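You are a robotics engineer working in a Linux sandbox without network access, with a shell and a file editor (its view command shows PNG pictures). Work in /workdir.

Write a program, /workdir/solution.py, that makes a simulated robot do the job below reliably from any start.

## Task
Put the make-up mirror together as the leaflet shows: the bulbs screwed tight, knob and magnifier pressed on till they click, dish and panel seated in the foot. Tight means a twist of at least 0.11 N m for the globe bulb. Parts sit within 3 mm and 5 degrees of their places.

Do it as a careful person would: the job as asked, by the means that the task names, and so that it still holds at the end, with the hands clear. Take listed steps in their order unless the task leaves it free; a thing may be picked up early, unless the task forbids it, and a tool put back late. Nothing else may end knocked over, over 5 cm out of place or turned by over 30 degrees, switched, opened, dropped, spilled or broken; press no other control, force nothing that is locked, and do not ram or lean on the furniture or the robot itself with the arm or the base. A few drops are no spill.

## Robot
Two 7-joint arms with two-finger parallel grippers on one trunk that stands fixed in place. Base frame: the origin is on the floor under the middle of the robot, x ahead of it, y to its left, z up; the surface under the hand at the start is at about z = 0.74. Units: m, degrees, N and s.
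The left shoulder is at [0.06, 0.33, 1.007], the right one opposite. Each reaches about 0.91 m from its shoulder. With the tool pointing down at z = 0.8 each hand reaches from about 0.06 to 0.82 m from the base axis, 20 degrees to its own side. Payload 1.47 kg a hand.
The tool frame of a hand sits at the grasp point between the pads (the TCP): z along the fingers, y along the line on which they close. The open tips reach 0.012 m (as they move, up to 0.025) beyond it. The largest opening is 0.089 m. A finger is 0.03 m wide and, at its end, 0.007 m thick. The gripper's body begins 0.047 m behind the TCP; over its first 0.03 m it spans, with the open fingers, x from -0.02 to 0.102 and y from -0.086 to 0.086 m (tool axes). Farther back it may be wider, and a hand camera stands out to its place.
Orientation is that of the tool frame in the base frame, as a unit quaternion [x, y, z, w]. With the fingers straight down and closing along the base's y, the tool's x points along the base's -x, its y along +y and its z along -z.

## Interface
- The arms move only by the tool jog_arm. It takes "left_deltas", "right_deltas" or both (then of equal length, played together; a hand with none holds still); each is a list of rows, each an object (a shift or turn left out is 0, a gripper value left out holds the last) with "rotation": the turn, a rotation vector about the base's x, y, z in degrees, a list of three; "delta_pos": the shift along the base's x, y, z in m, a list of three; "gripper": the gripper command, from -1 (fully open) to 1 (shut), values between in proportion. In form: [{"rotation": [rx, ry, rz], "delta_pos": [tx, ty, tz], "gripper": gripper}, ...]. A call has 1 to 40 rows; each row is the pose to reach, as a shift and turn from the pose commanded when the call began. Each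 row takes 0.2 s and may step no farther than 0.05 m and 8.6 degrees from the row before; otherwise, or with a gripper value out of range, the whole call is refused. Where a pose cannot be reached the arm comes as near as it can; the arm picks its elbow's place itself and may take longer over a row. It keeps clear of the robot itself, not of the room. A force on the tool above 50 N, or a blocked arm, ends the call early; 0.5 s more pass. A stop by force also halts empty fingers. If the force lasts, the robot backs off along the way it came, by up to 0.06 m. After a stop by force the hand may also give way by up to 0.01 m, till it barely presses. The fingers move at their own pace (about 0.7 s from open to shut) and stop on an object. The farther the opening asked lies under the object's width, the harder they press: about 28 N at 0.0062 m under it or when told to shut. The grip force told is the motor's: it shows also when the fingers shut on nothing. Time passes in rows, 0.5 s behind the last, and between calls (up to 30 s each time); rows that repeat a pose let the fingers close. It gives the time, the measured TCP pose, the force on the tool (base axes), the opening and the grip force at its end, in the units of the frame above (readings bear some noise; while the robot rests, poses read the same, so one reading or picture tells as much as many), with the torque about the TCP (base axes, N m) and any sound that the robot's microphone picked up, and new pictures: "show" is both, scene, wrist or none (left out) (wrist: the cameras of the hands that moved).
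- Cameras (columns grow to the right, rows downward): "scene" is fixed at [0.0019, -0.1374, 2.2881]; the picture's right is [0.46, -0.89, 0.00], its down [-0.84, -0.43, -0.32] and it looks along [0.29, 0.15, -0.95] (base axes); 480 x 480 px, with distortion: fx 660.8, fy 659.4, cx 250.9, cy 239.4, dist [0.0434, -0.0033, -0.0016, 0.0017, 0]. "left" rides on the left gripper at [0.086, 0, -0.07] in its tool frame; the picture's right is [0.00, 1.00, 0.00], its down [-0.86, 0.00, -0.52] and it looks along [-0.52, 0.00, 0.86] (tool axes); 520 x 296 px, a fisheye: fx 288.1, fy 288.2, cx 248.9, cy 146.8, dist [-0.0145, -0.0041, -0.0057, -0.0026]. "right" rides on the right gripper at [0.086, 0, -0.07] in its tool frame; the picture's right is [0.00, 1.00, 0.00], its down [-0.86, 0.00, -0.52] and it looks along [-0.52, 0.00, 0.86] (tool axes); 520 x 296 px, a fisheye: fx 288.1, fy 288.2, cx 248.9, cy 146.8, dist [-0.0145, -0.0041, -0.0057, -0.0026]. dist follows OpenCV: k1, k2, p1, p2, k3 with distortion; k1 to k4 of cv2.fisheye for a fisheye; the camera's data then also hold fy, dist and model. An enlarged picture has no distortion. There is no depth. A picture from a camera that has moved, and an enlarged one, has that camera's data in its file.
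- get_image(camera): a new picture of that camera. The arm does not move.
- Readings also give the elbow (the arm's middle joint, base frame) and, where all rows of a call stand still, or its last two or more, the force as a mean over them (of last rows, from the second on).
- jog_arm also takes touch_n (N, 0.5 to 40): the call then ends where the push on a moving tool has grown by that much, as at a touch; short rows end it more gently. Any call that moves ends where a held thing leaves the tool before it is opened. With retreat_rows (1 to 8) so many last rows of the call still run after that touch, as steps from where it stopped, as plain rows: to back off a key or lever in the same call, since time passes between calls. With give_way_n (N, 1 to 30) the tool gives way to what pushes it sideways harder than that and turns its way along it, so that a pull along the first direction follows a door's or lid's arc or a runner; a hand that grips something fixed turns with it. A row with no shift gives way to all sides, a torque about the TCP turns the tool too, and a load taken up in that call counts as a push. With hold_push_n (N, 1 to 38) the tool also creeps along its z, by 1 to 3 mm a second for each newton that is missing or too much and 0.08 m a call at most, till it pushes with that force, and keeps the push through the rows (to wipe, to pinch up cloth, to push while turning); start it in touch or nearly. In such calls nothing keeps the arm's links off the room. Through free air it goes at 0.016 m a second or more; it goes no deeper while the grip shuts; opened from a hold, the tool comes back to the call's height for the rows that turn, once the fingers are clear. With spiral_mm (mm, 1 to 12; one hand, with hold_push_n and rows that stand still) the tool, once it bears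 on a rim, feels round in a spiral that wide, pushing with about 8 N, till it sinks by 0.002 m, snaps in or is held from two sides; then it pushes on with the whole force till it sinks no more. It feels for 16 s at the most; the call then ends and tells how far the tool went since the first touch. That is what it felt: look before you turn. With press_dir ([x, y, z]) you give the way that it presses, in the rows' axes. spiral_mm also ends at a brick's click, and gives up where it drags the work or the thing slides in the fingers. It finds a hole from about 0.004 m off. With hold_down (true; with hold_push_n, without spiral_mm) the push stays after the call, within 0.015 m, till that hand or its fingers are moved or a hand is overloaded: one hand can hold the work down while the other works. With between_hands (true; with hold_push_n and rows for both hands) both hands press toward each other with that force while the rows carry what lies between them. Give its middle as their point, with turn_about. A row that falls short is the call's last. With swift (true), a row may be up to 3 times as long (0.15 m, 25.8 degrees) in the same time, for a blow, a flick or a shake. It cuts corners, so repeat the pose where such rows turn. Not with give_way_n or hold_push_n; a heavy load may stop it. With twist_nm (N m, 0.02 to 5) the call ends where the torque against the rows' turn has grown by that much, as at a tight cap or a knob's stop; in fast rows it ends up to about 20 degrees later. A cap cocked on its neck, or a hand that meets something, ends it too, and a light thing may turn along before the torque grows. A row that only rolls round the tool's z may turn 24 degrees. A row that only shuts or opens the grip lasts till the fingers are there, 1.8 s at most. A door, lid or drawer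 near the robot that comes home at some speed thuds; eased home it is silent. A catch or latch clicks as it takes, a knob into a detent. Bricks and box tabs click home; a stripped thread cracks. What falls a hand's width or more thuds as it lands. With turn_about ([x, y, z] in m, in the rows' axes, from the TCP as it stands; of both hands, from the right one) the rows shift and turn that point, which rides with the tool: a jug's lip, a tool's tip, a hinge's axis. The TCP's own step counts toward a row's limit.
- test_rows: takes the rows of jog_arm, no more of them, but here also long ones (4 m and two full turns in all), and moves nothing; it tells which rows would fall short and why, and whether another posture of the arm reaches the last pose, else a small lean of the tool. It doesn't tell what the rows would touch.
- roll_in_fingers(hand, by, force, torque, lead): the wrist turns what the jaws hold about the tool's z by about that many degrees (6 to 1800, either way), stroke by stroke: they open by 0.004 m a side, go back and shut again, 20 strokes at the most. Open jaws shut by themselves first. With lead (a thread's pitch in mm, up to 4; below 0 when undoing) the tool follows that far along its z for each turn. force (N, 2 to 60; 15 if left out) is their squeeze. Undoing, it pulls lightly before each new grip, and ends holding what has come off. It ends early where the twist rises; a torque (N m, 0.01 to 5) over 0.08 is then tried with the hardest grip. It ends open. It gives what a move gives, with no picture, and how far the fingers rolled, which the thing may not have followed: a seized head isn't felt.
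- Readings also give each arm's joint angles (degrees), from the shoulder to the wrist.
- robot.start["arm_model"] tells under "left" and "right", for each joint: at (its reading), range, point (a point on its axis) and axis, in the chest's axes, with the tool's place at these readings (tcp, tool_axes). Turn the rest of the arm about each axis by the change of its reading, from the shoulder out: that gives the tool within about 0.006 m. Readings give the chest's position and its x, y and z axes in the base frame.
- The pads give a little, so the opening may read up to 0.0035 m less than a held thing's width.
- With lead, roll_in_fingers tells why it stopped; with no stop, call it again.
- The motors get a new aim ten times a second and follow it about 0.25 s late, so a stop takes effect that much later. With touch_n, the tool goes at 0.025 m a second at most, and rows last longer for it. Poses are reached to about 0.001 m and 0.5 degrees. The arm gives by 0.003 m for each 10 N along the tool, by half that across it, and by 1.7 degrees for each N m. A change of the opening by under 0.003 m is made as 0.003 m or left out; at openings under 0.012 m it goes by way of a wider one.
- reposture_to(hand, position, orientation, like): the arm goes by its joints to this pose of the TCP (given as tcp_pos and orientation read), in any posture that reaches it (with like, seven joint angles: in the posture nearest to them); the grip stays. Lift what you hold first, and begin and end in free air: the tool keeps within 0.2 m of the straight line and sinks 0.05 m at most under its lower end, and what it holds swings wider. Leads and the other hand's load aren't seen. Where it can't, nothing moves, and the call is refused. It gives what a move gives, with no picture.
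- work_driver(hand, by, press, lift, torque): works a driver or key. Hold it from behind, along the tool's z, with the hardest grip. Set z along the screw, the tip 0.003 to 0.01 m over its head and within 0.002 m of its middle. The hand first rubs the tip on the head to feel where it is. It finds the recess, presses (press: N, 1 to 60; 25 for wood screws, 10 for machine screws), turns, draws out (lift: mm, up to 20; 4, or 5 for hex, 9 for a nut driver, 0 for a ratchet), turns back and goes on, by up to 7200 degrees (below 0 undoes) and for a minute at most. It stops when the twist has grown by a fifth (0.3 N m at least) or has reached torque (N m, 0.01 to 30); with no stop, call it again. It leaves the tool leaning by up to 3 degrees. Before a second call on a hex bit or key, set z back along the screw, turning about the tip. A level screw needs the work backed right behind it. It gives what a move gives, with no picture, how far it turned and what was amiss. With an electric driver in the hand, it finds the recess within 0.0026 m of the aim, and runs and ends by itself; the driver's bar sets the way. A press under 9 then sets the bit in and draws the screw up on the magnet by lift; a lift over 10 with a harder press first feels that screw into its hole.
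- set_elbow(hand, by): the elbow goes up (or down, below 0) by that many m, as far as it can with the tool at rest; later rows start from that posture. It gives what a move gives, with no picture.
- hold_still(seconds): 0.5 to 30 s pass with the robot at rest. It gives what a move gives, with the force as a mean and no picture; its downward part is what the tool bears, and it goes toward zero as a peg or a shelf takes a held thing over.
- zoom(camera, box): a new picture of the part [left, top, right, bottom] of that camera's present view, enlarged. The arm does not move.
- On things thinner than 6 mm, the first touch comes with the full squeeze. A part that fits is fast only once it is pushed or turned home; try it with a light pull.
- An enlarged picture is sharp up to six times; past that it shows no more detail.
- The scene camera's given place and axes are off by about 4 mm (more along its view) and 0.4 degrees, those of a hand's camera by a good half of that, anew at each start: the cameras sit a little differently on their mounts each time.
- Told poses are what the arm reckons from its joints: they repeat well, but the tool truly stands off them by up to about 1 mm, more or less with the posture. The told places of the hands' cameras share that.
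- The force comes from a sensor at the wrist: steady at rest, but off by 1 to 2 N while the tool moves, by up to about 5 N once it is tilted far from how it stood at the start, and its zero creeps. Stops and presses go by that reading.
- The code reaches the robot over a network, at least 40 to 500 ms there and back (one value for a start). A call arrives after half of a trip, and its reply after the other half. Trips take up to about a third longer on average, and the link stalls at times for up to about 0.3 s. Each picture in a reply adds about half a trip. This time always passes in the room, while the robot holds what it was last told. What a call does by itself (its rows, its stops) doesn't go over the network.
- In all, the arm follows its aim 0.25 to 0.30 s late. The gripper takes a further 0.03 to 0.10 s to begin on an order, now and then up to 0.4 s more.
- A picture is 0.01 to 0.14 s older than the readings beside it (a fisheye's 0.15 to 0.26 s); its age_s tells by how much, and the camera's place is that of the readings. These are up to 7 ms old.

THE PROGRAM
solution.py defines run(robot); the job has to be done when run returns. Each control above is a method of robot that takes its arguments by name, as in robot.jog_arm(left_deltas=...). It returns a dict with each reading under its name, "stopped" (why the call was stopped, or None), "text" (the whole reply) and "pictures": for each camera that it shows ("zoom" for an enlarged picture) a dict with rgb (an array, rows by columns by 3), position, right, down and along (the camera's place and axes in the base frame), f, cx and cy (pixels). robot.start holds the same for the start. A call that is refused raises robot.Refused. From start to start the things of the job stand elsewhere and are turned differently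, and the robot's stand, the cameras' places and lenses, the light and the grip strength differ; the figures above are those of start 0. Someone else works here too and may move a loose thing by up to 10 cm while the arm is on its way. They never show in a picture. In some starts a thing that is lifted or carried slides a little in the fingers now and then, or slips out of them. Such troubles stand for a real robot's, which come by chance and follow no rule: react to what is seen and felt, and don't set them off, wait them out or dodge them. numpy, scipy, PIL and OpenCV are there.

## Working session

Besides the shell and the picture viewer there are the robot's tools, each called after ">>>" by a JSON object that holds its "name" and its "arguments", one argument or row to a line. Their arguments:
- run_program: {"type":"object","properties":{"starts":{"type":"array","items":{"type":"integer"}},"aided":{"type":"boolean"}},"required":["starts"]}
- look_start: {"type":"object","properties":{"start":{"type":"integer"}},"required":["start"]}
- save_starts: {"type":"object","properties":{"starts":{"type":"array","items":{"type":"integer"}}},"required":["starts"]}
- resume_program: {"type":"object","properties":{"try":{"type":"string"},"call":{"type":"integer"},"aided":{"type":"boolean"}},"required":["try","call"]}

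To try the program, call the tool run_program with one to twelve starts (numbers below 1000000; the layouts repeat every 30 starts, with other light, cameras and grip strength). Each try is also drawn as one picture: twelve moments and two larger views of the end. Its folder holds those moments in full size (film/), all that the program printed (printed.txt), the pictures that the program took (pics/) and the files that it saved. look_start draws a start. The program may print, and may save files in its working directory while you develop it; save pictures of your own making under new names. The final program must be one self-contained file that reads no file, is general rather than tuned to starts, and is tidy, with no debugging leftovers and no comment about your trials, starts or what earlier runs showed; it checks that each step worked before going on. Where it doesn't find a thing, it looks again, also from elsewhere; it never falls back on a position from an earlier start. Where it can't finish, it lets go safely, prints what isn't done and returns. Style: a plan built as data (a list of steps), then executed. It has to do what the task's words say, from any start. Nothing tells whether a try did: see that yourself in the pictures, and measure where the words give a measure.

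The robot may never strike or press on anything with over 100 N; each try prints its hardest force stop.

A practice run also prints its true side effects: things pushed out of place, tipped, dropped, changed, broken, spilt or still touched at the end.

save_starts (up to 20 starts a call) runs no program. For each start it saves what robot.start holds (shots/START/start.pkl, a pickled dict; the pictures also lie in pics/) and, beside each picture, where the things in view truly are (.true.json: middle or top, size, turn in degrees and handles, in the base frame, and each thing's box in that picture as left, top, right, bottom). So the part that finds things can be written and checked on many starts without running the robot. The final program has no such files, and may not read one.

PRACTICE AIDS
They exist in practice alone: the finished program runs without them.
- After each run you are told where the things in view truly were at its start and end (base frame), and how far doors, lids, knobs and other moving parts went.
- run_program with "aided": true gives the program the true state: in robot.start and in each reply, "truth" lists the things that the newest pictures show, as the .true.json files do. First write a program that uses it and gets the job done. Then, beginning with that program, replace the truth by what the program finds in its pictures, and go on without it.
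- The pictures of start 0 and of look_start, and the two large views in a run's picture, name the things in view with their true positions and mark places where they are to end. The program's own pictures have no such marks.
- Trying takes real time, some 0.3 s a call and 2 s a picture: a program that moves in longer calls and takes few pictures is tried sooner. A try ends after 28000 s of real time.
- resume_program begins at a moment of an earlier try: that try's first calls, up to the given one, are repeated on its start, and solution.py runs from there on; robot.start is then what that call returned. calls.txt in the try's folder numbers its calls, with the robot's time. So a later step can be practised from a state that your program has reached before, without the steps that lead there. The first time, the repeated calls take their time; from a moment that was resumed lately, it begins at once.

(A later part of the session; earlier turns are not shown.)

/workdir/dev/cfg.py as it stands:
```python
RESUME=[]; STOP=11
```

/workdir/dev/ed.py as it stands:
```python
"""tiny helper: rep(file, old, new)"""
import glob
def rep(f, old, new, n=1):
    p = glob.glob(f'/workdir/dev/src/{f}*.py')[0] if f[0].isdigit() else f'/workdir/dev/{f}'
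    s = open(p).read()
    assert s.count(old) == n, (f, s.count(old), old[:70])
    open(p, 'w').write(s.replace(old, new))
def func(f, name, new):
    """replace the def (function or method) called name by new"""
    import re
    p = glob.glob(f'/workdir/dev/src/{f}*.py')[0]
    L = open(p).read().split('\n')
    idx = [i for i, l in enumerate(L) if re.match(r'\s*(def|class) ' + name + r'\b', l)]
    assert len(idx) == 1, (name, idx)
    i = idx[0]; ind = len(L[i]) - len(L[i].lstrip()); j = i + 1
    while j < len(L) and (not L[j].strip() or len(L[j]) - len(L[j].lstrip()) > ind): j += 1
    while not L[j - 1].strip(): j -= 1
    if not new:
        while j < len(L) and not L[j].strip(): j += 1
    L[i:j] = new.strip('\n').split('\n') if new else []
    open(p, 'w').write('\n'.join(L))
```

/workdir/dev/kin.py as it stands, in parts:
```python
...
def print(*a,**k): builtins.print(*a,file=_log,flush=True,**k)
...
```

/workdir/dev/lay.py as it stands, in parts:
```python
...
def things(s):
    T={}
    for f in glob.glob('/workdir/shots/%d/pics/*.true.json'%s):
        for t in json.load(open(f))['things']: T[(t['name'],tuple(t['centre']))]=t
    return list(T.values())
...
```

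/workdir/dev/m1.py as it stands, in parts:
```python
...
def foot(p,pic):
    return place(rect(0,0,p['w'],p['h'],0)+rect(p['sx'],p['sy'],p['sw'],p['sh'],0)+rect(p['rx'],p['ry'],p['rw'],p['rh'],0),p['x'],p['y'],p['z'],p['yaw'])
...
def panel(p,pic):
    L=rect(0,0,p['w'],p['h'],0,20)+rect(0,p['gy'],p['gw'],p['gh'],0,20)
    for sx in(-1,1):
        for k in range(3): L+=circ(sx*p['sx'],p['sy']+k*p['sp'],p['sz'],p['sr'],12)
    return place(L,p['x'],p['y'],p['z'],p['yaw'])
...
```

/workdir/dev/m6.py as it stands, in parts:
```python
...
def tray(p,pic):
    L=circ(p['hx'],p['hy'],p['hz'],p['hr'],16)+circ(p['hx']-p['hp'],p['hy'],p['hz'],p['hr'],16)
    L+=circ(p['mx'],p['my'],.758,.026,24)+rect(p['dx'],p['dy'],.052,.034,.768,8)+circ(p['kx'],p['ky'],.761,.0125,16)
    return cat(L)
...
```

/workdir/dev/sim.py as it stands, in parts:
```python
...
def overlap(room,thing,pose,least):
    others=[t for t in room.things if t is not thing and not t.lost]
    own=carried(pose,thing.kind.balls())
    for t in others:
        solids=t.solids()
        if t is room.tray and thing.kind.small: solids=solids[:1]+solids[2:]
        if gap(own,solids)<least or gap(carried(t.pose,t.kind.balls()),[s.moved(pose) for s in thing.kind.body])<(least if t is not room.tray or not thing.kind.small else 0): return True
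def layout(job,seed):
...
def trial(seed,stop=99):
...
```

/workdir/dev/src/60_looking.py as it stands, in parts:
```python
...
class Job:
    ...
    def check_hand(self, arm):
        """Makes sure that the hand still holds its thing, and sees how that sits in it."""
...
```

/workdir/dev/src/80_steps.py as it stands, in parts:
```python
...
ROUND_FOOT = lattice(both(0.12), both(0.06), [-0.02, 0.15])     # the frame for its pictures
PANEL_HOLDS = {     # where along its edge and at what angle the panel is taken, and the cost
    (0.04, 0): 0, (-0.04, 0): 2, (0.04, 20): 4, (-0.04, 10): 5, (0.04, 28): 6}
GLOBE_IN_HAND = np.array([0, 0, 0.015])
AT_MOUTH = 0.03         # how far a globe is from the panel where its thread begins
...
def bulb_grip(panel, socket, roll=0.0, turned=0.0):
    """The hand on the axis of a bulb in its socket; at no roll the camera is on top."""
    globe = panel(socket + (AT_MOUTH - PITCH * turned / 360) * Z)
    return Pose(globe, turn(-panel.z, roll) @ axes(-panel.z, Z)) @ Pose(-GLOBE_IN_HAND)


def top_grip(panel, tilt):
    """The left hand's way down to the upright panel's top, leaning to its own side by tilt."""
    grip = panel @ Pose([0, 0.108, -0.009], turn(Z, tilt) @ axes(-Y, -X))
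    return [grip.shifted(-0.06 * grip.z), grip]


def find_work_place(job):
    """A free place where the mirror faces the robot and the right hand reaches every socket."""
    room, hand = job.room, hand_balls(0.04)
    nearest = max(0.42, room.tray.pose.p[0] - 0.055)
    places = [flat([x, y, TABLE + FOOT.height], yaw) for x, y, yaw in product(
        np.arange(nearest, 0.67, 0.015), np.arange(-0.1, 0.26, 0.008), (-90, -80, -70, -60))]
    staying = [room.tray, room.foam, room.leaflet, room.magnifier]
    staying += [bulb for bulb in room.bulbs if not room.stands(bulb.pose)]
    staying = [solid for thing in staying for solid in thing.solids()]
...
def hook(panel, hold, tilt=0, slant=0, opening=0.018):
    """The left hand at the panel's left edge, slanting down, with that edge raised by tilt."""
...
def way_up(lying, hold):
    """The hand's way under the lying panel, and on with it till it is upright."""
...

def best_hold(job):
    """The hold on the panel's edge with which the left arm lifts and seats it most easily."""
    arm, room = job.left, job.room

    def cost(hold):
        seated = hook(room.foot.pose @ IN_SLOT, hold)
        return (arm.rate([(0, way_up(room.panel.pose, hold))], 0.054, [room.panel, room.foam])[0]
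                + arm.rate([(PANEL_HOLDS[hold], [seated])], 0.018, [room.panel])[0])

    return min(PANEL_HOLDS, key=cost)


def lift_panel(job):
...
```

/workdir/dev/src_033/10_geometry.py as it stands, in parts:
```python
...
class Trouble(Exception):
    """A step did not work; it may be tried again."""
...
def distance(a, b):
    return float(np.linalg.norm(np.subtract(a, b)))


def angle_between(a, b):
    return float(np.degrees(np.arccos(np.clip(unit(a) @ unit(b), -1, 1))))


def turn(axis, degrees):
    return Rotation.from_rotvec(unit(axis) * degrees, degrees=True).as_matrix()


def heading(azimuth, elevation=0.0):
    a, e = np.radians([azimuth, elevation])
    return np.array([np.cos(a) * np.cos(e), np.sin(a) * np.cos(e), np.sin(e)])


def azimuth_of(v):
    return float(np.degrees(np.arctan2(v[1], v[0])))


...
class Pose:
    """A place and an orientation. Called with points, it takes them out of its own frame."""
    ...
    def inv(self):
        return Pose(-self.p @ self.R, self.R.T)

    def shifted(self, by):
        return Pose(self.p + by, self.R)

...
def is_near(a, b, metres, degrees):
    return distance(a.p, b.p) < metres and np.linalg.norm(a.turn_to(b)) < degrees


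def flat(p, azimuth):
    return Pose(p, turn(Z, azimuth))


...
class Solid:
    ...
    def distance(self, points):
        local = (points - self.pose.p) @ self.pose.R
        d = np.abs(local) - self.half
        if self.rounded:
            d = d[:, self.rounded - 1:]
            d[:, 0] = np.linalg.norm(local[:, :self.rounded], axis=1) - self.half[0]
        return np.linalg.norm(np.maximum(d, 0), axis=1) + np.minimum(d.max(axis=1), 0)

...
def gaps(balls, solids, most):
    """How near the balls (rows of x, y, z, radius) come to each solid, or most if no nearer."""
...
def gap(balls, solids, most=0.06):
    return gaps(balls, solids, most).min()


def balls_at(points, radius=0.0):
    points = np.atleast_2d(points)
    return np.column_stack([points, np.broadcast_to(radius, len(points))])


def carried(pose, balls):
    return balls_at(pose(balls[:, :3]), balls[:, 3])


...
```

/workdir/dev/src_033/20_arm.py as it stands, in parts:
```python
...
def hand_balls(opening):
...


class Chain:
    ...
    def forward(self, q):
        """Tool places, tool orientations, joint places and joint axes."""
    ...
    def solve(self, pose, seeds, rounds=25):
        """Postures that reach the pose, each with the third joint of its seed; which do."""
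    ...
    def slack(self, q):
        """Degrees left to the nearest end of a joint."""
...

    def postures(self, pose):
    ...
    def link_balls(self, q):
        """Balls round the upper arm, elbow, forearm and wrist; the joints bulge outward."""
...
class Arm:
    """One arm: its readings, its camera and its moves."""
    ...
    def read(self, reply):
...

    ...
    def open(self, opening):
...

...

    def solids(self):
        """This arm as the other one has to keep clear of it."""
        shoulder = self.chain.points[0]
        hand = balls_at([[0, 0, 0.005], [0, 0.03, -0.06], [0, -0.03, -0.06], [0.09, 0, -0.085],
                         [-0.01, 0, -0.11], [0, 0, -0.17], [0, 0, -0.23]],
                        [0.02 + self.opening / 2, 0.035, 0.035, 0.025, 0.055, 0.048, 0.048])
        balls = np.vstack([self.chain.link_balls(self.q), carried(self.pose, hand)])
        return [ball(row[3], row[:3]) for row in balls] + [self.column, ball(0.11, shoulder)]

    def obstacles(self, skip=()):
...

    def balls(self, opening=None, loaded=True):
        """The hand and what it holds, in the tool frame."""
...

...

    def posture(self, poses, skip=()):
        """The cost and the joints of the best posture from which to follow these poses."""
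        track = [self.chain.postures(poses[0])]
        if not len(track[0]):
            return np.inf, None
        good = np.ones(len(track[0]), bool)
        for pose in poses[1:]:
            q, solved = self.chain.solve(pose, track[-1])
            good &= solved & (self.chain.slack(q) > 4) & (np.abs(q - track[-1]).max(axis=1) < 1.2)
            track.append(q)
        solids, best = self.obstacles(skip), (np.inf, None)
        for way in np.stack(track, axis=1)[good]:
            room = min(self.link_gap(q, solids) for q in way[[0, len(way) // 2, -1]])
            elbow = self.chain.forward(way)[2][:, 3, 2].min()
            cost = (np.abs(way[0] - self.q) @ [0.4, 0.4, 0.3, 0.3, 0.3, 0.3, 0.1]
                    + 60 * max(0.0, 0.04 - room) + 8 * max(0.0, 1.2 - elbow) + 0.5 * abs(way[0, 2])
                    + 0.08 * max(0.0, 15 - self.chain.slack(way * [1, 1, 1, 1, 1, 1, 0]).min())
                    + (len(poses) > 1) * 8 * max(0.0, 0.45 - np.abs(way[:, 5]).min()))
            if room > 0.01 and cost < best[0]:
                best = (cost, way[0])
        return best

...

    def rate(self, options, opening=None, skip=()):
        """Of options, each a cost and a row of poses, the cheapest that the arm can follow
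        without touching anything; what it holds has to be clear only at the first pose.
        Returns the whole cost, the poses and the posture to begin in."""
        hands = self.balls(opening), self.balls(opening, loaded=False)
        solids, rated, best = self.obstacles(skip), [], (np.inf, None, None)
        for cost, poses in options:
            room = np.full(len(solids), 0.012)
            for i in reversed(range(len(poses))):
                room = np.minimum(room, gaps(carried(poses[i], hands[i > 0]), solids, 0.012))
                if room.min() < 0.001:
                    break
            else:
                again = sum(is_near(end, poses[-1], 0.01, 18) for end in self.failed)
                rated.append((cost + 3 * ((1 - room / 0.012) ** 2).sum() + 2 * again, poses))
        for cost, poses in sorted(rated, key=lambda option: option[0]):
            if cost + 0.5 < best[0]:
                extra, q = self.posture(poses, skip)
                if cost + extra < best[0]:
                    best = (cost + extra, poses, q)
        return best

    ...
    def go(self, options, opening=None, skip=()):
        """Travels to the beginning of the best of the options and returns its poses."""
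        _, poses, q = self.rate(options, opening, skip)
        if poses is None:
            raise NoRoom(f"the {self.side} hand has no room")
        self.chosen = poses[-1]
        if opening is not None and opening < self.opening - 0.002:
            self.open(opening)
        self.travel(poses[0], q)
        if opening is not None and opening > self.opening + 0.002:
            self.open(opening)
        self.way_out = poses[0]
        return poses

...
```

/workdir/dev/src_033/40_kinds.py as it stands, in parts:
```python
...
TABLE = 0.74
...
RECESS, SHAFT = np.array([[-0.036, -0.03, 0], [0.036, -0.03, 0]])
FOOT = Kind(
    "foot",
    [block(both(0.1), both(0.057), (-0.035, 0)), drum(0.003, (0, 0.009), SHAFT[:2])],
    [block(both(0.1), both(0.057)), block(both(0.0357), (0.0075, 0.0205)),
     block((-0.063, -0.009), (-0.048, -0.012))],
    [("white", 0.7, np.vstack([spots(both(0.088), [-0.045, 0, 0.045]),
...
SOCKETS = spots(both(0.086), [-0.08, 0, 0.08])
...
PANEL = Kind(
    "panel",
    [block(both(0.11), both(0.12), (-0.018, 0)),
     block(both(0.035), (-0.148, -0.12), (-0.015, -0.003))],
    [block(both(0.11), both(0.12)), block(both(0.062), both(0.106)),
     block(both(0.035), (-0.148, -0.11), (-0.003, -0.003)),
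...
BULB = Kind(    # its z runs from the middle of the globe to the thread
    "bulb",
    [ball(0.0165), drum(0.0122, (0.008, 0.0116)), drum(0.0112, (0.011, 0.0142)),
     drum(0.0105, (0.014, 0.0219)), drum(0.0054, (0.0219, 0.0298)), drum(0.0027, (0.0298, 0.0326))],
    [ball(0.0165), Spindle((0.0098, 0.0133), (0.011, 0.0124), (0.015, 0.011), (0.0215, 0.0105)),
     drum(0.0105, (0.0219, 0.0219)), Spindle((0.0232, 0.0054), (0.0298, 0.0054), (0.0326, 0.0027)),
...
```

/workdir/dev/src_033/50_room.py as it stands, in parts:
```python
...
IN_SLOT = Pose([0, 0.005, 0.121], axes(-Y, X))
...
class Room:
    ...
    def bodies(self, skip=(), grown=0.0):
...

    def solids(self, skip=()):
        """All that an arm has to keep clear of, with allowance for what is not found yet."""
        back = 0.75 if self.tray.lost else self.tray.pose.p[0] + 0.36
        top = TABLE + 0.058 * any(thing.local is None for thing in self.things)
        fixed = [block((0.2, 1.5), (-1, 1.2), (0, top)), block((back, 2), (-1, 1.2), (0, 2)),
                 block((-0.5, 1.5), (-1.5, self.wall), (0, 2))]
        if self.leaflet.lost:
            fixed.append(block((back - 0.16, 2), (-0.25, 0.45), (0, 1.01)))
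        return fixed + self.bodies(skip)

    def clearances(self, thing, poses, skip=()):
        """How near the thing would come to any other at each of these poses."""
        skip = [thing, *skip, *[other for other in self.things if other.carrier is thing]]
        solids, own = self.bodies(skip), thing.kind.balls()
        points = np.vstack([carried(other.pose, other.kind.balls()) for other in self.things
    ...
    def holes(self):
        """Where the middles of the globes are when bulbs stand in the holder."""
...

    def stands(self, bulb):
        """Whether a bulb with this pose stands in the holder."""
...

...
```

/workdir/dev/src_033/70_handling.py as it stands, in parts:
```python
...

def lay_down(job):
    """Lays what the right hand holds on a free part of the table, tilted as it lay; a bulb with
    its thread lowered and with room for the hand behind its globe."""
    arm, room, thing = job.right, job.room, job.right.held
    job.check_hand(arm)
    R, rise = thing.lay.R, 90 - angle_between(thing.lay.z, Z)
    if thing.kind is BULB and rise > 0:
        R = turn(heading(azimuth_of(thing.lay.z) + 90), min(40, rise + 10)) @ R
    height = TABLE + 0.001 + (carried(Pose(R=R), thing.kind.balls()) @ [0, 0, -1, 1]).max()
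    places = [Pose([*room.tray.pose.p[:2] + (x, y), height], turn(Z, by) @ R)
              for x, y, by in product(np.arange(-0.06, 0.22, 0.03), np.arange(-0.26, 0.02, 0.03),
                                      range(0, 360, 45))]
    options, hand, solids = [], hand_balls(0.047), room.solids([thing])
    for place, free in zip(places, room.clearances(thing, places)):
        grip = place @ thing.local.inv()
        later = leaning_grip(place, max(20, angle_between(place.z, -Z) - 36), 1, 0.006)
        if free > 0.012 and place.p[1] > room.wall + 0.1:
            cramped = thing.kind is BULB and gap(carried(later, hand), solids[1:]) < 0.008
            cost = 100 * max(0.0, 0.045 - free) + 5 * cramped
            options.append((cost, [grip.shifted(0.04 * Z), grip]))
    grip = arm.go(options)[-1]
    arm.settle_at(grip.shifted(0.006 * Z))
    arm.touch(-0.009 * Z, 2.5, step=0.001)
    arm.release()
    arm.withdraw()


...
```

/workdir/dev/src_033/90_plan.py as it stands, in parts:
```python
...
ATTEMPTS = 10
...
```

```bash
cd /workdir/dev; python3 - <<'EOF'
from ed import *
rep('80','''PANEL_HOLDS = {     # where along its edge and at what angle the panel is taken, and the cost
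    (0.04, 0): 0, (-0.04, 0): 2, (0.04, 20): 4, (-0.04, 10): 5, (0.04, 28): 6}
''','''PANEL_HOLDS = {     # where along its edge and at what angle the panel is taken, and the cost
    (0.04, 0): 0.0, (-0.04, 0): 0.6, (0.04, 26): 3.0}
''')
rep('70','''def lay_down(job):
    """Lays what the right hand holds on a free part of the table, tilted as it lay; a bulb with
    its thread lowered and with room for the hand behind its globe."""
    arm, room, thing = job.right, job.room, job.right.held
    job.check_hand(arm)
    R, rise = thing.lay.R, 90 - angle_between(thing.lay.z, Z)
    if thing.kind is BULB and rise > 0:
        R = turn(heading(azimuth_of(thing.lay.z) + 90), min(40, rise + 10)) @ R
    height = TABLE + 0.001 + (carried(Pose(R=R), thing.kind.balls()) @ [0, 0, -1, 1]).max()
''','''def lying_pose(arm):
    """The orientation and height at which to let the held thing go on the table: tilted as it
    lay, a bulb with its thread lowered as far as the hand allows."""
    thing = arm.held
    rise = 90 - angle_between(thing.lay.z, Z)
    most = min(40, rise + 10) if thing.kind is BULB and rise > 0 else 0
    for by in np.linspace(most, 0, 9):
        pose = Pose(R=turn(heading(azimuth_of(thing.lay.z) + 90), by) @ thing.lay.R)
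        own, hand = ((balls @ [0, 0, -1, 1]).max() for balls in (
            carried(pose, thing.kind.balls()), carried(pose @ thing.local.inv(), arm.balls())))
        if hand < own + 0.003:
            break
    return pose.R, TABLE + hand + 0.002


def lay_down(job):
    """Lays what the right hand holds on a free part of the table; a bulb with room for the hand
    behind its globe."""
    arm, room, thing = job.right, job.room, job.right.held
    job.check_hand(arm)
    R, height = lying_pose(arm)
''')
EOF
cat > /tmp/t8.py <<'EOF'
import sys,os; os.environ['KEEP']='1'; sys.argv=sys.argv[:1]+sys.argv[1:]
src=open('/workdir/dev/sim.py').read().split("if __name__")[0]; exec(src)
def why(arm,options,opening=None,skip=()):
    room=arm.room; hands=arm.balls(opening),arm.balls(opening,loaded=False); solids=arm.obstacles(skip)
    names=['table','back','wall']+[t.name for t in (*room.things,room.foam) if t not in [*skip,arm.held] for s in t.solids()]; names+=['other']*(len(solids)-len(names))
    for c,poses in options:
        g=np.min([gaps(carried(p,hands[i>0]),solids,0.012) for i,p in enumerate(poses)],axis=0); k=g.argmin()
        msg=f'gap {names[k]} {g[k]*1000:.0f}'
        if g[k]>0.001:
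            q=arm.chain.postures(poses[0]); n0=len(q); good=np.ones(n0,bool); tr=[q]
            if n0:
                for p in poses[1:]:
                    q2,ok=arm.chain.solve(p,tr[-1]); good&=ok&(arm.chain.slack(q2)>4)&(np.abs(q2-tr[-1]).max(axis=1)<1.2); tr.append(q2)
            msg+=f' postures {n0} follow {good.sum()}'
            for way in np.stack(tr,axis=1)[good][:4] if n0 else []:
                L=arm.chain.link_balls(way[0]); gg=gaps(L,solids,.06); msg+=f' [{np.degrees(way[0]).round()} {names[gg.argmin()]} {gg.min()*1000:.0f} col {gap(L[-7:],[arm.column])*1000:.0f}]'
        print(f'  {c:.1f}',poses[-1].p,poses[-1].x,msg)
_go=Arm.go; LAST=[]
def go(self,options,opening=None,skip=()):
    options=list(options)
    try: return _go(self,options,opening,skip)
    except NoRoom as e:
        LAST[:]=[sys._getframe(1).f_code.co_name,str(e),self,options,opening,skip]; raise
Arm.go=go; ATTEMPTS=1
for seed in map(int,sys.argv[1:]):
    job=trial(seed); room=job.room
    print('tray',room.tray.pose.p,azimuth_of(room.tray.pose.x),'wall',room.wall,'leaflet',room.leaflet.pose.p)
    for t in room.things[4:]:
        if not t.carrier or t.carrier is job.right: print('   ',t.name,t.pose.p,room.tray.pose.inv()(t.pose.p),t.pose.z,'held'*bool(t.carrier))
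    if LAST: print(LAST[:2],len(LAST[3])); why(LAST[2],LAST[3][::1+len(LAST[3])//25],*LAST[4:])
EOF
python3 /tmp/t8.py 65 81 > /tmp/a.txt & python3 /tmp/t8.py 10 73 37 > /tmp/b.txt; wait; cut -c1-250 /tmp/a.txt /tmp/b.txt
```

```text
65 FAIL at 7 9s moves 92 stand [0. 0.] foam 0.45,0.40,-100 work 0.50,0.14,-90 | 1x screw in bulb 1: the right hand has no room
tray [ 0.399 -0.129  0.757] -4.8837865803492955 wall -0.5 leaflet [0.606 0.09  0.74 ]
    magnifier [ 0.303 -0.276  0.754] [-0.083 -0.155 -0.003] [0. 0. 1.] 
    bulb [ 0.343 -0.052  0.844] [-0.062  0.072  0.087] [ 0.  0. -1.] held
    bulb [ 0.405 -0.058  0.779] [0.    0.072 0.022] [-0. -0. -1.] 
    bulb [ 0.467 -0.063  0.779] [0.062 0.072 0.022] [-0. -0. -1.] 
    bulb [ 0.338 -0.109  0.779] [-0.062  0.015  0.022] [-0. -0. -1.] 
    bulb [ 0.562 -0.19   0.756] [ 0.167 -0.047 -0.001] [-0.063  0.988  0.139] 
    bulb [ 0.521 -0.265  0.756] [ 0.133 -0.125 -0.001] [ 0.89  -0.318 -0.326] 
['start_bulb', 'the right hand has no room'] 24
  0.7 [0.455 0.226 0.976] [-0.     0.5    0.866] gap other -1
  0.5 [0.455 0.226 0.976] [-0.     0.259  0.966] gap other -1
  0.3 [0.455 0.226 0.976] [-0.  0.  1.] gap other -1
  0.1 [0.455 0.226 0.976] [ 0.    -0.259  0.966] gap other -1
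  0.0 [0.455 0.226 0.976] [ 0.    -0.5    0.866] gap other -1
  0.0 [0.455 0.226 0.976] [ 0.    -0.707  0.707] gap other -1
  0.0 [0.455 0.226 0.976] [ 0.    -0.866  0.5  ] gap other -1
  0.1 [0.455 0.226 0.976] [ 0.    -0.966  0.259] gap other -1
  0.3 [0.455 0.226 0.976] [ 0. -1. -0.] gap other -1
  0.5 [0.455 0.226 0.976] [ 0.    -0.966 -0.259] gap other -1
  0.7 [0.455 0.226 0.976] [ 0.    -0.866 -0.5  ] gap other -1
  1.0 [0.455 0.226 0.976] [ 0.    -0.707 -0.707] gap other -1
  1.3 [0.455 0.226 0.976] [ 0.    -0.5   -0.866] gap other -1
  1.5 [0.455 0.226 0.976] [ 0.    -0.259 -0.966] gap other -1
  1.7 [0.455 0.226 0.976] [-0.  0. -1.] gap other -1
  1.9 [0.455 0.226 0.976] [-0.     0.259 -0.966] gap other -1
  2.0 [0.455 0.226 0.976] [-0.     0.5   -0.866] gap other -1
  2.0 [0.455 0.226 0.976] [-0.     0.707 -0.707] gap other -1
  2.0 [0.455 0.226 0.976] [-0.     0.866 -0.5  ] gap other -1
  1.9 [0.455 0.226 0.976] [-0.     0.966 -0.259] gap other -1
  1.7 [0.455 0.226 0.976] [-0.  1.  0.] gap other -1
  1.5 [0.455 0.226 0.976] [-0.     0.966  0.259] gap other -1
  1.3 [0.455 0.226 0.976] [-0.     0.866  0.5  ] gap other -1
  1.0 [0.455 0.226 0.976] [-0.     0.707  0.707] gap other -1
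81 FAIL at 7 9s moves 93 stand [0. 0.] foam 0.40,0.39,-92 work 0.50,0.16,-90 | 1x screw in bulb 1: the right hand has no room
tray [ 0.384 -0.111  0.757] 1.9883562790630498 wall -0.5 leaflet [0.611 0.109 0.74 ]
    magnifier [ 0.537 -0.295  0.754] [ 0.147 -0.189 -0.003] [0. 0. 1.] 
    bulb [ 0.319 -0.041  0.779] [-0.062  0.072  0.022] [-0. -0. -1.] 
    bulb [ 0.381 -0.039  0.779] [0.    0.072 0.022] [-0. -0. -1.] 
    bulb [ 0.443 -0.037  0.844] [0.062 0.072 0.087] [ 0.  0. -1.] held
    bulb [ 0.383 -0.096  0.779] [0.    0.015 0.022] [-0. -0. -1.] 
    bulb [ 0.343 -0.282  0.756] [-0.047 -0.17  -0.001] [-0.977  0.212  0.017] 
    bulb [ 0.487 -0.267  0.756] [ 0.098 -0.159 -0.001] [0.05  0.999 0.017] 
['start_bulb', 'the right hand has no room'] 24
  0.7 [0.455 0.242 0.976] [-0.     0.5    0.866] gap other -11
  0.5 [0.455 0.242 0.976] [-0.     0.259  0.966] gap other -11
  0.3 [0.455 0.242 0.976] [-0.  0.  1.] gap other -11
  0.1 [0.455 0.242 0.976] [ 0.    -0.259  0.966] gap other -11
  0.0 [0.455 0.242 0.976] [ 0.    -0.5    0.866] gap other -11
  0.0 [0.455 0.242 0.976] [ 0.    -0.707  0.707] gap other -11
  0.0 [0.455 0.242 0.976] [ 0.    -0.866  0.5  ] gap other -11
  0.1 [0.455 0.242 0.976] [ 0.    -0.966  0.259] gap other -11
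  0.3 [0.455 0.242 0.976] [ 0. -1. -0.] gap other -11
  0.5 [0.455 0.242 0.976] [ 0.    -0.966 -0.259] gap other -11
  0.7 [0.455 0.242 0.976] [ 0.    -0.866 -0.5  ] gap other -11
  1.0 [0.455 0.242 0.976] [ 0.    -0.707 -0.707] gap other -11
  1.3 [0.455 0.242 0.976] [ 0.    -0.5   -0.866] gap other -11
  1.5 [0.455 0.242 0.976] [ 0.    -0.259 -0.966] gap other -11
  1.7 [0.455 0.242 0.976] [-0.  0. -1.] gap other -11
  1.9 [0.455 0.242 0.976] [-0.     0.259 -0.966] gap other -11
  2.0 [0.455 0.242 0.976] [-0.     0.5   -0.866] gap other -11
  2.0 [0.455 0.242 0.976] [-0.     0.707 -0.707] gap other -11
  2.0 [0.455 0.242 0.976] [-0.     0.866 -0.5  ] gap other -11
  1.9 [0.455 0.242 0.976] [-0.     0.966 -0.259] gap other -11
  1.7 [0.455 0.242 0.976] [-0.  1.  0.] gap other -11
  1.5 [0.455 0.242 0.976] [-0.     0.966  0.259] gap other -11
  1.3 [0.455 0.242 0.976] [-0.     0.866  0.5  ] gap other -11
  1.0 [0.455 0.242 0.976] [-0.     0.707  0.707] gap other -11
10 FAIL at 12 20s moves 462 stand [ 0.15 -0.1 ] foam 0.56,0.26,-81 work 0.63,0.02,-60 | 1x screw in bulb 6: the right hand has no room
tray [ 0.533 -0.214  0.757] -6.312921784523634 wall -0.5800000000000001 leaflet [0.82 0.03 0.74]
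    magnifier [ 0.469 -0.345  0.754] [-0.05  -0.138 -0.003] [0. 0. 1.] 
    bulb [ 0.473 -0.192  0.844] [-0.062  0.015  0.087] [ 0.  0. -1.] held
['start_bulb', 'the right hand has no room'] 24
  0.0 [ 0.637 -0.074  0.816] [ 0.25  -0.433  0.866] gap tray -2
  -0.0 [ 0.637 -0.074  0.816] [ 0.354 -0.612  0.707] gap tray 0
  0.0 [ 0.637 -0.074  0.816] [ 0.433 -0.75   0.5  ] gap tray -2
  0.1 [ 0.637 -0.074  0.816] [ 0.483 -0.837  0.259] gap tray -2
  0.3 [ 0.637 -0.074  0.816] [ 0.5   -0.866  0.   ] gap tray 0
  0.5 [ 0.637 -0.074  0.816] [ 0.483 -0.837 -0.259] gap tray -2
  0.7 [ 0.637 -0.074  0.816] [ 0.433 -0.75  -0.5  ] gap tray -10
  1.0 [ 0.637 -0.074  0.816] [ 0.354 -0.612 -0.707] gap tray -30
  1.3 [ 0.637 -0.074  0.816] [ 0.25  -0.433 -0.866] gap table -28
  1.5 [ 0.637 -0.074  0.816] [ 0.129 -0.224 -0.966] gap table -37
  1.7 [ 0.637 -0.074  0.816] [ 0. -0. -1.] gap table -40
  1.9 [ 0.637 -0.074  0.816] [-0.129  0.224 -0.966] gap table -37
  2.0 [ 0.637 -0.074  0.816] [-0.25   0.433 -0.866] gap table -37
  2.0 [ 0.637 -0.074  0.816] [-0.354  0.612 -0.707] gap table -40
  2.0 [ 0.637 -0.074  0.816] [-0.433  0.75  -0.5  ] gap table -37
  1.9 [ 0.637 -0.074  0.816] [-0.483  0.837 -0.259] gap table -37
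  1.7 [ 0.637 -0.074  0.816] [-0.5    0.866  0.   ] gap table -40
  1.5 [ 0.637 -0.074  0.816] [-0.483  0.837  0.259] gap table -37
  1.3 [ 0.637 -0.074  0.816] [-0.433  0.75   0.5  ] gap table -28
  1.0 [ 0.637 -0.074  0.816] [-0.354  0.612  0.707] gap table -13
  0.7 [ 0.637 -0.074  0.816] [-0.25   0.433  0.866] gap tray -3
  0.5 [ 0.637 -0.074  0.816] [-0.129  0.224  0.966] gap tray -4
  0.3 [ 0.637 -0.074  0.816] [-0. -0.  1.] gap tray 0
  0.1 [ 0.637 -0.074  0.816] [ 0.129 -0.224  0.966] gap tray -2
73 FAIL at 12 24s moves 451 stand [0.15 0.  ] foam 0.52,0.35,-74 work 0.60,0.12,-70 | 1x screw in bulb 6: the right hand has no room
tray [ 0.538 -0.133  0.757] 8.732828634159647 wall -0.5 leaflet [0.767 0.188 0.74 ]
    magnifier [ 0.478 -0.306  0.754] [-0.086 -0.162 -0.003] [0. 0. 1.] 
['tighten', 'the right hand has no room'] 0
37 FAIL at 11 17s moves 282 stand [ 0.   -0.05] foam 0.38,0.34,-68 work 0.47,0.09,-80 | 1x screw in bulb 5: there is no room to grip the bulb
tray [ 0.406 -0.19   0.757] 3.6504296479749385 wall -0.54 leaflet [0.608 0.046 0.74 ]
    magnifier [ 0.428 -0.382  0.754] [ 0.01  -0.193 -0.003] [0. 0. 1.] 
    bulb [ 0.544 -0.142  0.756] [ 0.141  0.039 -0.001] [0.434 0.901 0.017] 
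    bulb [ 0.388 -0.223  0.76 ] [-0.02  -0.032  0.003] [ 0.09  -0.996  0.017] 
['take', 'the right hand has no room'] 480
  0.3 [ 0.546 -0.139  0.772] [0.434 0.901 0.   ] gap leaflet -5
  0.7 [ 0.546 -0.139  0.772] [0.626 0.78  0.   ] gap leaflet -5
  1.3 [ 0.546 -0.133  0.775] [0.22  0.975 0.   ] gap leaflet -3
  0.3 [ 0.546 -0.139  0.772] [-0.434 -0.901 -0.   ] gap leaflet -5
  0.7 [ 0.546 -0.139  0.772] [-0.626 -0.78  -0.   ] gap leaflet -5
  1.3 [ 0.546 -0.133  0.775] [-0.22  -0.975 -0.   ] gap leaflet -3
  0.8 [ 0.544 -0.143  0.772] [0.419 0.87  0.259] gap tray -2
  1.1 [ 0.544 -0.143  0.772] [0.604 0.754 0.259] gap leaflet -3
  1.7 [ 0.545 -0.138  0.777] [0.213 0.942 0.259] gap leaflet -4
  0.8 [ 0.544 -0.143  0.772] [-0.419 -0.87  -0.259] gap tray -2
  1.1 [ 0.544 -0.143  0.772] [-0.604 -0.754 -0.259] gap leaflet -3
  1.7 [ 0.545 -0.138  0.777] [-0.213 -0.942 -0.259] gap leaflet -4
  0.8 [ 0.547 -0.136  0.771] [ 0.419  0.87  -0.259] gap leaflet -10
  1.1 [ 0.549 -0.136  0.771] [ 0.604  0.754 -0.259] gap leaflet -10
  1.7 [ 0.547 -0.129  0.772] [ 0.213  0.942 -0.259] gap leaflet -6
  0.8 [ 0.547 -0.136  0.771] [-0.419 -0.87   0.259] gap leaflet -10
  1.1 [ 0.549 -0.136  0.771] [-0.604 -0.754  0.259] gap leaflet -10
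  1.7 [ 0.547 -0.129  0.772] [-0.213 -0.942  0.259] gap leaflet -6
  1.2 [ 0.549 -0.132  0.768] [ 0.376  0.78  -0.5  ] gap leaflet -17
  1.6 [ 0.551 -0.134  0.768] [ 0.542  0.676 -0.5  ] gap leaflet -29
  2.2 [ 0.548 -0.125  0.768] [ 0.191  0.845 -0.5  ] gap leaflet -11
  1.2 [ 0.549 -0.132  0.768] [-0.376 -0.78   0.5  ] gap leaflet -17
  1.6 [ 0.551 -0.134  0.768] [-0.542 -0.676  0.5  ] gap leaflet -20
  2.2 [ 0.548 -0.125  0.768] [-0.191 -0.845  0.5  ] gap leaflet -11
```

```bash
cd /workdir/dev; cat > /tmp/t9.py <<'EOF'
import sys,os; os.environ['KEEP']='1'
exec(open('/workdir/dev/sim.py').read().split("if __name__")[0])
for seed in (65,81,3):
    job=trial(seed,6); arm=job.left
    print(np.degrees(arm.q).round(),arm.pose.p,arm.pose.x,arm.chain.forward(arm.q)[2][0][[3,5]])
    hand=carried(bulb_grip(job.room.panel.pose,SOCKETS[2],0).shifted(-.025*X),hand_balls(.04))
    S=arm.solids(); g=gaps(hand,S,.06); print([(i,S[i].pose.p,round(g[i],3)) for i in np.argsort(g)[:3]],len(S))
    print(np.degrees(arm.chain.postures(arm.pose)).round())
EOF
python3 /tmp/t9.py;  grep -h -A3 "== step 6" /workdir/runs/031*/log.txt | grep " rep " | cut -c1-150
```

```text
65 ok 9s moves 84 stand [0. 0.] foam 0.45,0.40,-100 work 0.50,0.14,-90
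[ 23.   2.   0. 108.  -0.  70. 113.] [0.509 0.14  1.004] [-0.  1.  0.] [[0.118 0.305 1.298]
 [0.439 0.17  1.251]]
[(np.int64(29), array([0.06 , 0.33 , 1.007]), np.float64(-0.001)), (np.int64(28), array([0.06 , 0.33 , 0.503]), np.float64(0.036)), (np.int64(4), array([0.025, 0.247, 1.007]), np.float64(0.045))] 30
[[ -35.    4.   60.  108.   -4.   70.  116.]
 [ -21.    3.   45.  108.   -2.   70.  115.]
 [  -7.    2.   30.  108.   -1.   70.  114.]
 [   1.   41.   45.   62.  152.  -87.  -50.]
 [   8.    2.   15.  108.   -1.   70.  113.]
 [   8.   38.   30.   61.  162.  -85.  -56.]
 [  23.    2.    0.  108.   -0.   70.  113.]
 [  38.    2.  -15.  108.    1.   70.  112.]
 [  38.   38.  -30.   61. -162.  -85.  -78.]
 [  44.   41.  -45.   62. -152.  -87.  -84.]
 [  52.    2.  -30.  108.    1.   70.  112.]
 [  50.   46.  -60.   63. -142.  -90.  -91.]
 [  67.    3.  -45.  108.    2.   70.  111.]
 [  81.    4.  -60.  108.    4.   70.  110.]]
81 ok 9s moves 84 stand [0. 0.] foam 0.40,0.39,-92 work 0.50,0.16,-90
[ 21.   1.   0. 110.   0.  69. 111.] [0.509 0.156 1.004] [-0.  1.  0.] [[0.114 0.309 1.299]
 [0.438 0.184 1.251]]
[(np.int64(29), array([0.06 , 0.33 , 1.007]), np.float64(-0.011)), (np.int64(28), array([0.06 , 0.33 , 0.503]), np.float64(0.026)), (np.int64(4), array([0.027, 0.246, 1.007]), np.float64(0.041))] 30
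[[ -38.    2.   60.  110.   -2.   69.  113.]
 [ -23.    1.   45.  110.   -1.   69.  112.]
 [  -9.    1.   30.  110.   -1.   69.  112.]
 [  -1.   39.   45.   65.  153.  -85.  -51.]
 [   6.    1.   15.  110.   -0.   69.  111.]
 [   6.   36.   30.   64.  163.  -84.  -57.]
 [  21.    1.    0.  110.    0.   69.  111.]
 [  36.    1.  -15.  110.    0.   69.  111.]
 [  37.   36.  -30.   64. -163.  -84.  -80.]
 [  44.   39.  -45.   65. -153.  -85.  -86.]
 [  51.    1.  -30.  110.    1.   69.  111.]
 [  50.   44.  -60.   66. -143.  -88.  -93.]
 [  66.    1.  -45.  110.    1.   69.  110.]
 [  80.    2.  -60.  110.    2.   69.  110.]]
3 ok 8s moves 82 stand [0.15 0.  ] foam 0.51,0.38,-91 work 0.54,0.15,-90
[ 20.  10.   0.  99.   0.  71. 110.] [0.554 0.148 1.004] [-0.  1.  0.] [[0.155 0.295 1.287]
 [0.482 0.174 1.251]]
[(np.int64(29), array([0.06 , 0.33 , 1.007]), np.float64(0.03)), (np.int64(21), array([0.554, 0.148, 0.999]), np.float64(0.052)), (np.int64(0), array([0.072, 0.326, 1.079]), np.float64(0.06))] 30
[[-32.  17.  60.  99. -16.  73. 121.]
 [-20.  13.  45.  99. -10.  72. 117.]
 [ -7.  11.  30.  99.  -6.  72. 114.]
 [  7.  10.  15.  99.  -3.  71. 112.]
 [ 20.  10.   0.  99.   0.  71. 110.]
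 [ 34.  10. -15.  99.   3.  71. 108.]
 [ 47.  11. -30.  99.   6.  72. 106.]
 [ 61.  13. -45.  99.  10.  72. 103.]
 [ 73.  17. -60.  99.  16.  73.  99.]]
   .215 349s l rep [0.6081 0.2635 1.1600] w0.0376 F [0.3 0.6 -0.3] Tz-0.02 [-32 25 14 89 77 106 -113] 
   .216 353s l rep [0.4890 0.1366 1.0838] w0.0376 F [0.7 0.5 -0.1] Tz0.01 [9 8 6 88 19 96 54] 
   .217 355s l rep [0.6064 0.1002 1.0631] w0.0376 F [0.1 -0.2 -0.4] Tz0.02 [22 25 1 68 -0 87 113] 
   .176 324s l rep [0.4411 0.3359 0.9539] w0.0377 F [0.4 0.0 -0.3] Tz-0.02 [-40 15 8 120 49 100 -82] 
   .177 328s l rep [0.3679 0.2176 1.0813] w0.0377 F [-0.2 -0.1 0.0] Tz-0.01 [-12 -18 14 116 22 100 60] 
   .178 331s l rep [0.5080 0.1694 1.0658] w0.0377 F [0.0 0.5 0.2] Tz-0.00 [1 -1 18 102 0 79 130] 
   .153 242s l rep [0.5238 0.3101 1.1579] w0.0374 F [0.8 -0.4 0.4] Tz0.14 [-42 13 14 104 74 114 -119] 
   .154 246s l rep [0.4079 0.1888 1.0888] w0.0374 F [0.8 -0.6 0.2] Tz-0.02 [-10 -9 18 106 20 99 50] 
   .155 248s l rep [0.5264 0.1460 1.0638] w0.0374 F [-0.2 -0.2 -0.3] Tz-0.02 [7 4 15 96 -1 80 112] 
   .156 235s l rep [0.3710 0.2944 1.0874] w0.0377 F [-2.0 1.1 0.5] Tz0.00 [-38 -8 20 111 30 114 -22] 
   .157 238s l rep [0.4385 0.1729 1.0823] w0.0377 F [-1.1 0.5 0.2] Tz-0.01 [-13 -3 24 101 19 96 51] 
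   .158 240s l rep [0.5524 0.1304 1.0655] w0.0377 F [0.2 0.0 0.1] Tz-0.00 [8 11 16 88 -3 82 114] 
   .160 234s l rep [0.4101 0.3349 0.9499] w0.0376 F [-0.9 -0.4 -1.2] Tz0.02 [-40 11 6 126 47 100 -83] 
   .161 237s l rep [0.3387 0.2213 1.0781] w0.0376 F [-0.3 -0.8 -1.2] Tz-0.01 [3 -22 2 121 19 99 64] 
   .162 239s l rep [0.4792 0.1700 1.0646] w0.0376 F [-0.2 0.0 0.0] Tz-0.01 [18 -6 2 108 0 78 131] 
   .169 265s l rep [0.5683 0.2863 1.1556] w0.0374 F [0.9 -4.0 0.8] Tz-0.01 [-35 19 12 97 76 110 -117] 
   .170 269s l rep [0.4496 0.1621 1.0837] w0.0374 F [0.3 -0.2 -0.7] Tz-0.00 [-5 0 17 98 18 97 54] 
   .171 271s l rep [0.5678 0.1229 1.0648] w0.0374 F [-0.3 -0.2 0.0] Tz-0.01 [20 14 3 83 -1 83 113] 
   .168 281s l rep [0.5713 0.2465 1.1540] w0.0377 F [0.5 0.6 0.8] Tz-0.02 [-32 17 15 100 78 105 -116]  head pan, tilt: [4.8, 56.5]
   .169 286s l rep [0.4499 0.1240 1.0832] w0.0377 F [0.4 -0.2 -0.5] Tz0.00 [7 3 10 95 19 96 57]  head pan, tilt: [4.8, 56.5]
   .170 288s l rep [0.5692 0.0834 1.0648] w0.0377 F [-0.2 -1.3 -0.4] Tz-0.00 [25 18 1 77 -0 85 116]  head pan, tilt: [4.8, 56.5]
   .186 281s l rep [0.5305 0.2942 1.1556] w0.0376 F [0.1 0.2 0.4] Tz0.02 [-40 13 14 104 75 112 -119] 
   .187 285s l rep [0.4123 0.1748 1.0876] w0.0376 F [-0.1 0.2 0.2] Tz0.00 [-6 -7 16 105 20 98 51] 
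   .188 287s l rep [0.5313 0.1328 1.0646] w0.0376 F [0.4 0.2 0.2] Tz-0.00 [8 6 16 94 -2 80 114] 
   .184 337s l rep [0.6376 0.1883 1.1548] w0.0375 F [-0.2 0.8 0.5] Tz0.01 [-14 26 2 87 84 100 -113] 
   .185 342s l rep [0.5176 0.0650 1.0907] w0.0375 F [0.2 0.2 0.0] Tz0.01 [17 16 1 79 26 94 56] 
   .186 344s l rep [0.6378 0.0355 1.0617] w0.0375 F [0.3 0.0 -0.1] Tz0.01 [26 37 -2 50 9 89 114] 
   .154 236s l rep [0.5387 0.2937 1.1536] w0.0376 F [0.2 2.2 -1.0] Tz-0.01 [-40 15 15 104 76 111 -120] 
   .155 241s l rep [0.4191 0.1729 1.0844] w0.0376 F [-0.1 0.0 -0.3] Tz-0.00 [-6 -6 16 104 20 98 51] 
   .156 243s l rep [0.5393 0.1312 1.0624] w0.0376 F [0.1 0.1 0.1] Tz-0.01 [9 8 15 91 -2 81 114] 
```

```bash
cd /workdir/dev; python3 - <<'EOF'
from ed import *
rep('20','''    def solids(self):
        """This arm as the other one has to keep clear of it."""
        shoulder = self.chain.points[0]
''','''    def solids(self, q=None):
        """This arm, as it stands or in that posture, for the other one to keep clear of."""
        q, pose = (self.q, self.pose) if q is None else (q, self.chain.pose(q))
        shoulder = self.chain.points[0]
''')
rep('20','np.vstack([self.chain.link_balls(self.q), carried(self.pose, hand)])','np.vstack([self.chain.link_balls(q), carried(pose, hand)])')
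rep('20','def posture(self, poses, skip=()):','def posture(self, poses, solids):')
rep('20','''        solids, best = self.obstacles(skip), (np.inf, None)
''','''        best = np.inf, None
''')
rep('20','def rate(self, options, opening=None, skip=()):','def rate(self, options, opening, solids):')
rep('20','''        solids, rated, best = self.obstacles(skip), [], (np.inf, None, None)
''','''        rated, best = [], (np.inf, None, None)
''')
rep('20','self.posture(poses, skip)','self.posture(poses, solids)')
rep('20','self.rate(options, opening, skip)','self.rate(options, opening, self.obstacles(skip))')
func('80','best_hold','''
def best_hold(job):
    """The hold on the panel's edge with which the left arm lifts and seats it most easily."""
    arm, room = job.left, job.room

    def cost(hold):
        lifting, seating = way_up(room.panel.pose, hold), [hook(room.foot.pose @ IN_SLOT, hold)]
        return (arm.rate([(0, lifting)], 0.054, arm.obstacles([room.panel, room.foam]))[0]
                + arm.rate([(PANEL_HOLDS[hold], seating)], 0.018, arm.obstacles([room.panel]))[0])

    return min(PANEL_HOLDS, key=cost)
''')
func('80','find_work_place','''
def effort(job, panel, solids):
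    """How hard the arms have it among these solids with the upright panel at this pose."""
    _, _, q = job.left.rate([(0, top_grip(panel, 5))], 0.045, solids)
    if q is None:
        return np.inf
    total, solids = 0.0, solids + job.left.solids(q)
    for socket, firsts in zip(SOCKETS[[3, 0, 2]], ([-45], [-45], [-45, -100])):
        ways = [[bulb_grip(panel, socket, first + by) for by in (0, 25, 45, 65, 90)]
                for first in firsts]
        if total < np.inf:
            total += job.right.rate([(0, [way[0].shifted(0.04 * panel.z), *way]) for way in ways],
                                    0.04, solids)[0]
    return total


def find_work_place(job):
    """A free place where the mirror faces the robot and the right hand reaches every socket."""
    room, hand = job.room, hand_balls(0.04)
    nearest = max(0.42, room.tray.pose.p[0] - 0.055)
    places = [flat([x, y, TABLE + FOOT.height], yaw) for x, y, yaw in product(
        np.arange(nearest, 0.67, 0.015), np.arange(-0.1, 0.26, 0.008), (-90, -80, -70, -60))]
    gone = [room.foot, room.panel, room.knob, room.dish]
    gone += [bulb for bulb in room.bulbs if room.stands(bulb.pose)]
    staying, rated = room.bodies(gone, 0.002), []
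    for place, free in zip(places, room.clearances(room.foot, places)):
        panel = place @ IN_SLOT
        if free > 0.01 and distance(place(RECESS)[:2], job.right.chain.points[0, :2]) < 0.695:
            lowest = [min(gap(carried(bulb_grip(panel, socket, roll), hand), staying, 0.02)
                          for roll in (-75, -45, 0, 45)) for socket in SOCKETS[[0, 3]]]
            behind = gap(carried(place, FOOT.balls()), room.leaflet.solids(), 0.04)
            holder = gap(carried(panel.inv(), balls_at(room.holes())), PANEL.body, 0.1)
            rated.append((100 * max(0.0, 0.025 - free) + 150 * (0.04 - sum(lowest))
                          + 70 * (0.04 - behind) + 80 * (0.1 - holder) + 4 * abs(place.p[0] - 0.5)
                          + 0.01 * (azimuth_of(place.x) + 90), place))
    best, tried = (np.inf, None), []
    for cost, place in sorted(rated, key=lambda option: option[0]):
        if (len(tried) < 40 or best[1] is None) and not any(
                is_near(place, other, 0.02, 15) for other in tried):
            tried.append(place)
            cost += effort(job, place @ IN_SLOT, room.fixtures() + staying) / 2
            best = min(best, (cost, place), key=lambda option: option[0])
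    if best[1] is None:
        raise Trouble("there is no free place to build the mirror")
    return best[1]
''')
rep('50','''    def solids(self, skip=()):
        """All that an arm has to keep clear of, with allowance for what is not found yet."""
''','''    def fixtures(self):
        """The table and the walls, with allowance for what is not found yet."""
''')
rep('50','''        return fixed + self.bodies(skip)
''','''        return fixed

    def solids(self, skip=()):
        """All that an arm has to keep clear of."""
        return self.fixtures() + self.bodies(skip)
''')
rep('sim.py','''        if gap(own,solids)<least or''','''        if gap(own,solids)<max(least,0.02*(t is room.leaflet)) or''')
EOF
grep -n "\.rate(\|\.posture(" src/*.py dev.py; python3 sim.py 0 60 > /tmp/s0.txt 2>&1 & cd /workdir/dev; python3 sim.py 60 120 > /tmp/s1.txt 2>&1; wait; cat /tmp/s0.txt /tmp/s1.txt | grep -c " ok "; cat /tmp/s0.txt /tmp/s1.txt | grep "|\|FAIL" | cut -c1-260
```

```text
src/20_arm.py:355:                extra, q = self.posture(poses, solids)
src/20_arm.py:442:        _, poses, q = self.rate(options, opening, self.obstacles(skip))
src/80_steps.py:27:    _, _, q = job.left.rate([(0, top_grip(panel, 5))], 0.045, solids)
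src/80_steps.py:35:            total += job.right.rate([(0, [way[0].shifted(0.04 * panel.z), *way]) for way in ways],
src/80_steps.py:216:        return (arm.rate([(0, lifting)], 0.054, arm.obstacles([room.panel, room.foam]))[0]
src/80_steps.py:217:                + arm.rate([(PANEL_HOLDS[hold], seating)], 0.018, arm.obstacles([room.panel]))[0])
Still running in the background as job /tmp/bash_jobs.1000/774913d6db88 (pid 5596).
```

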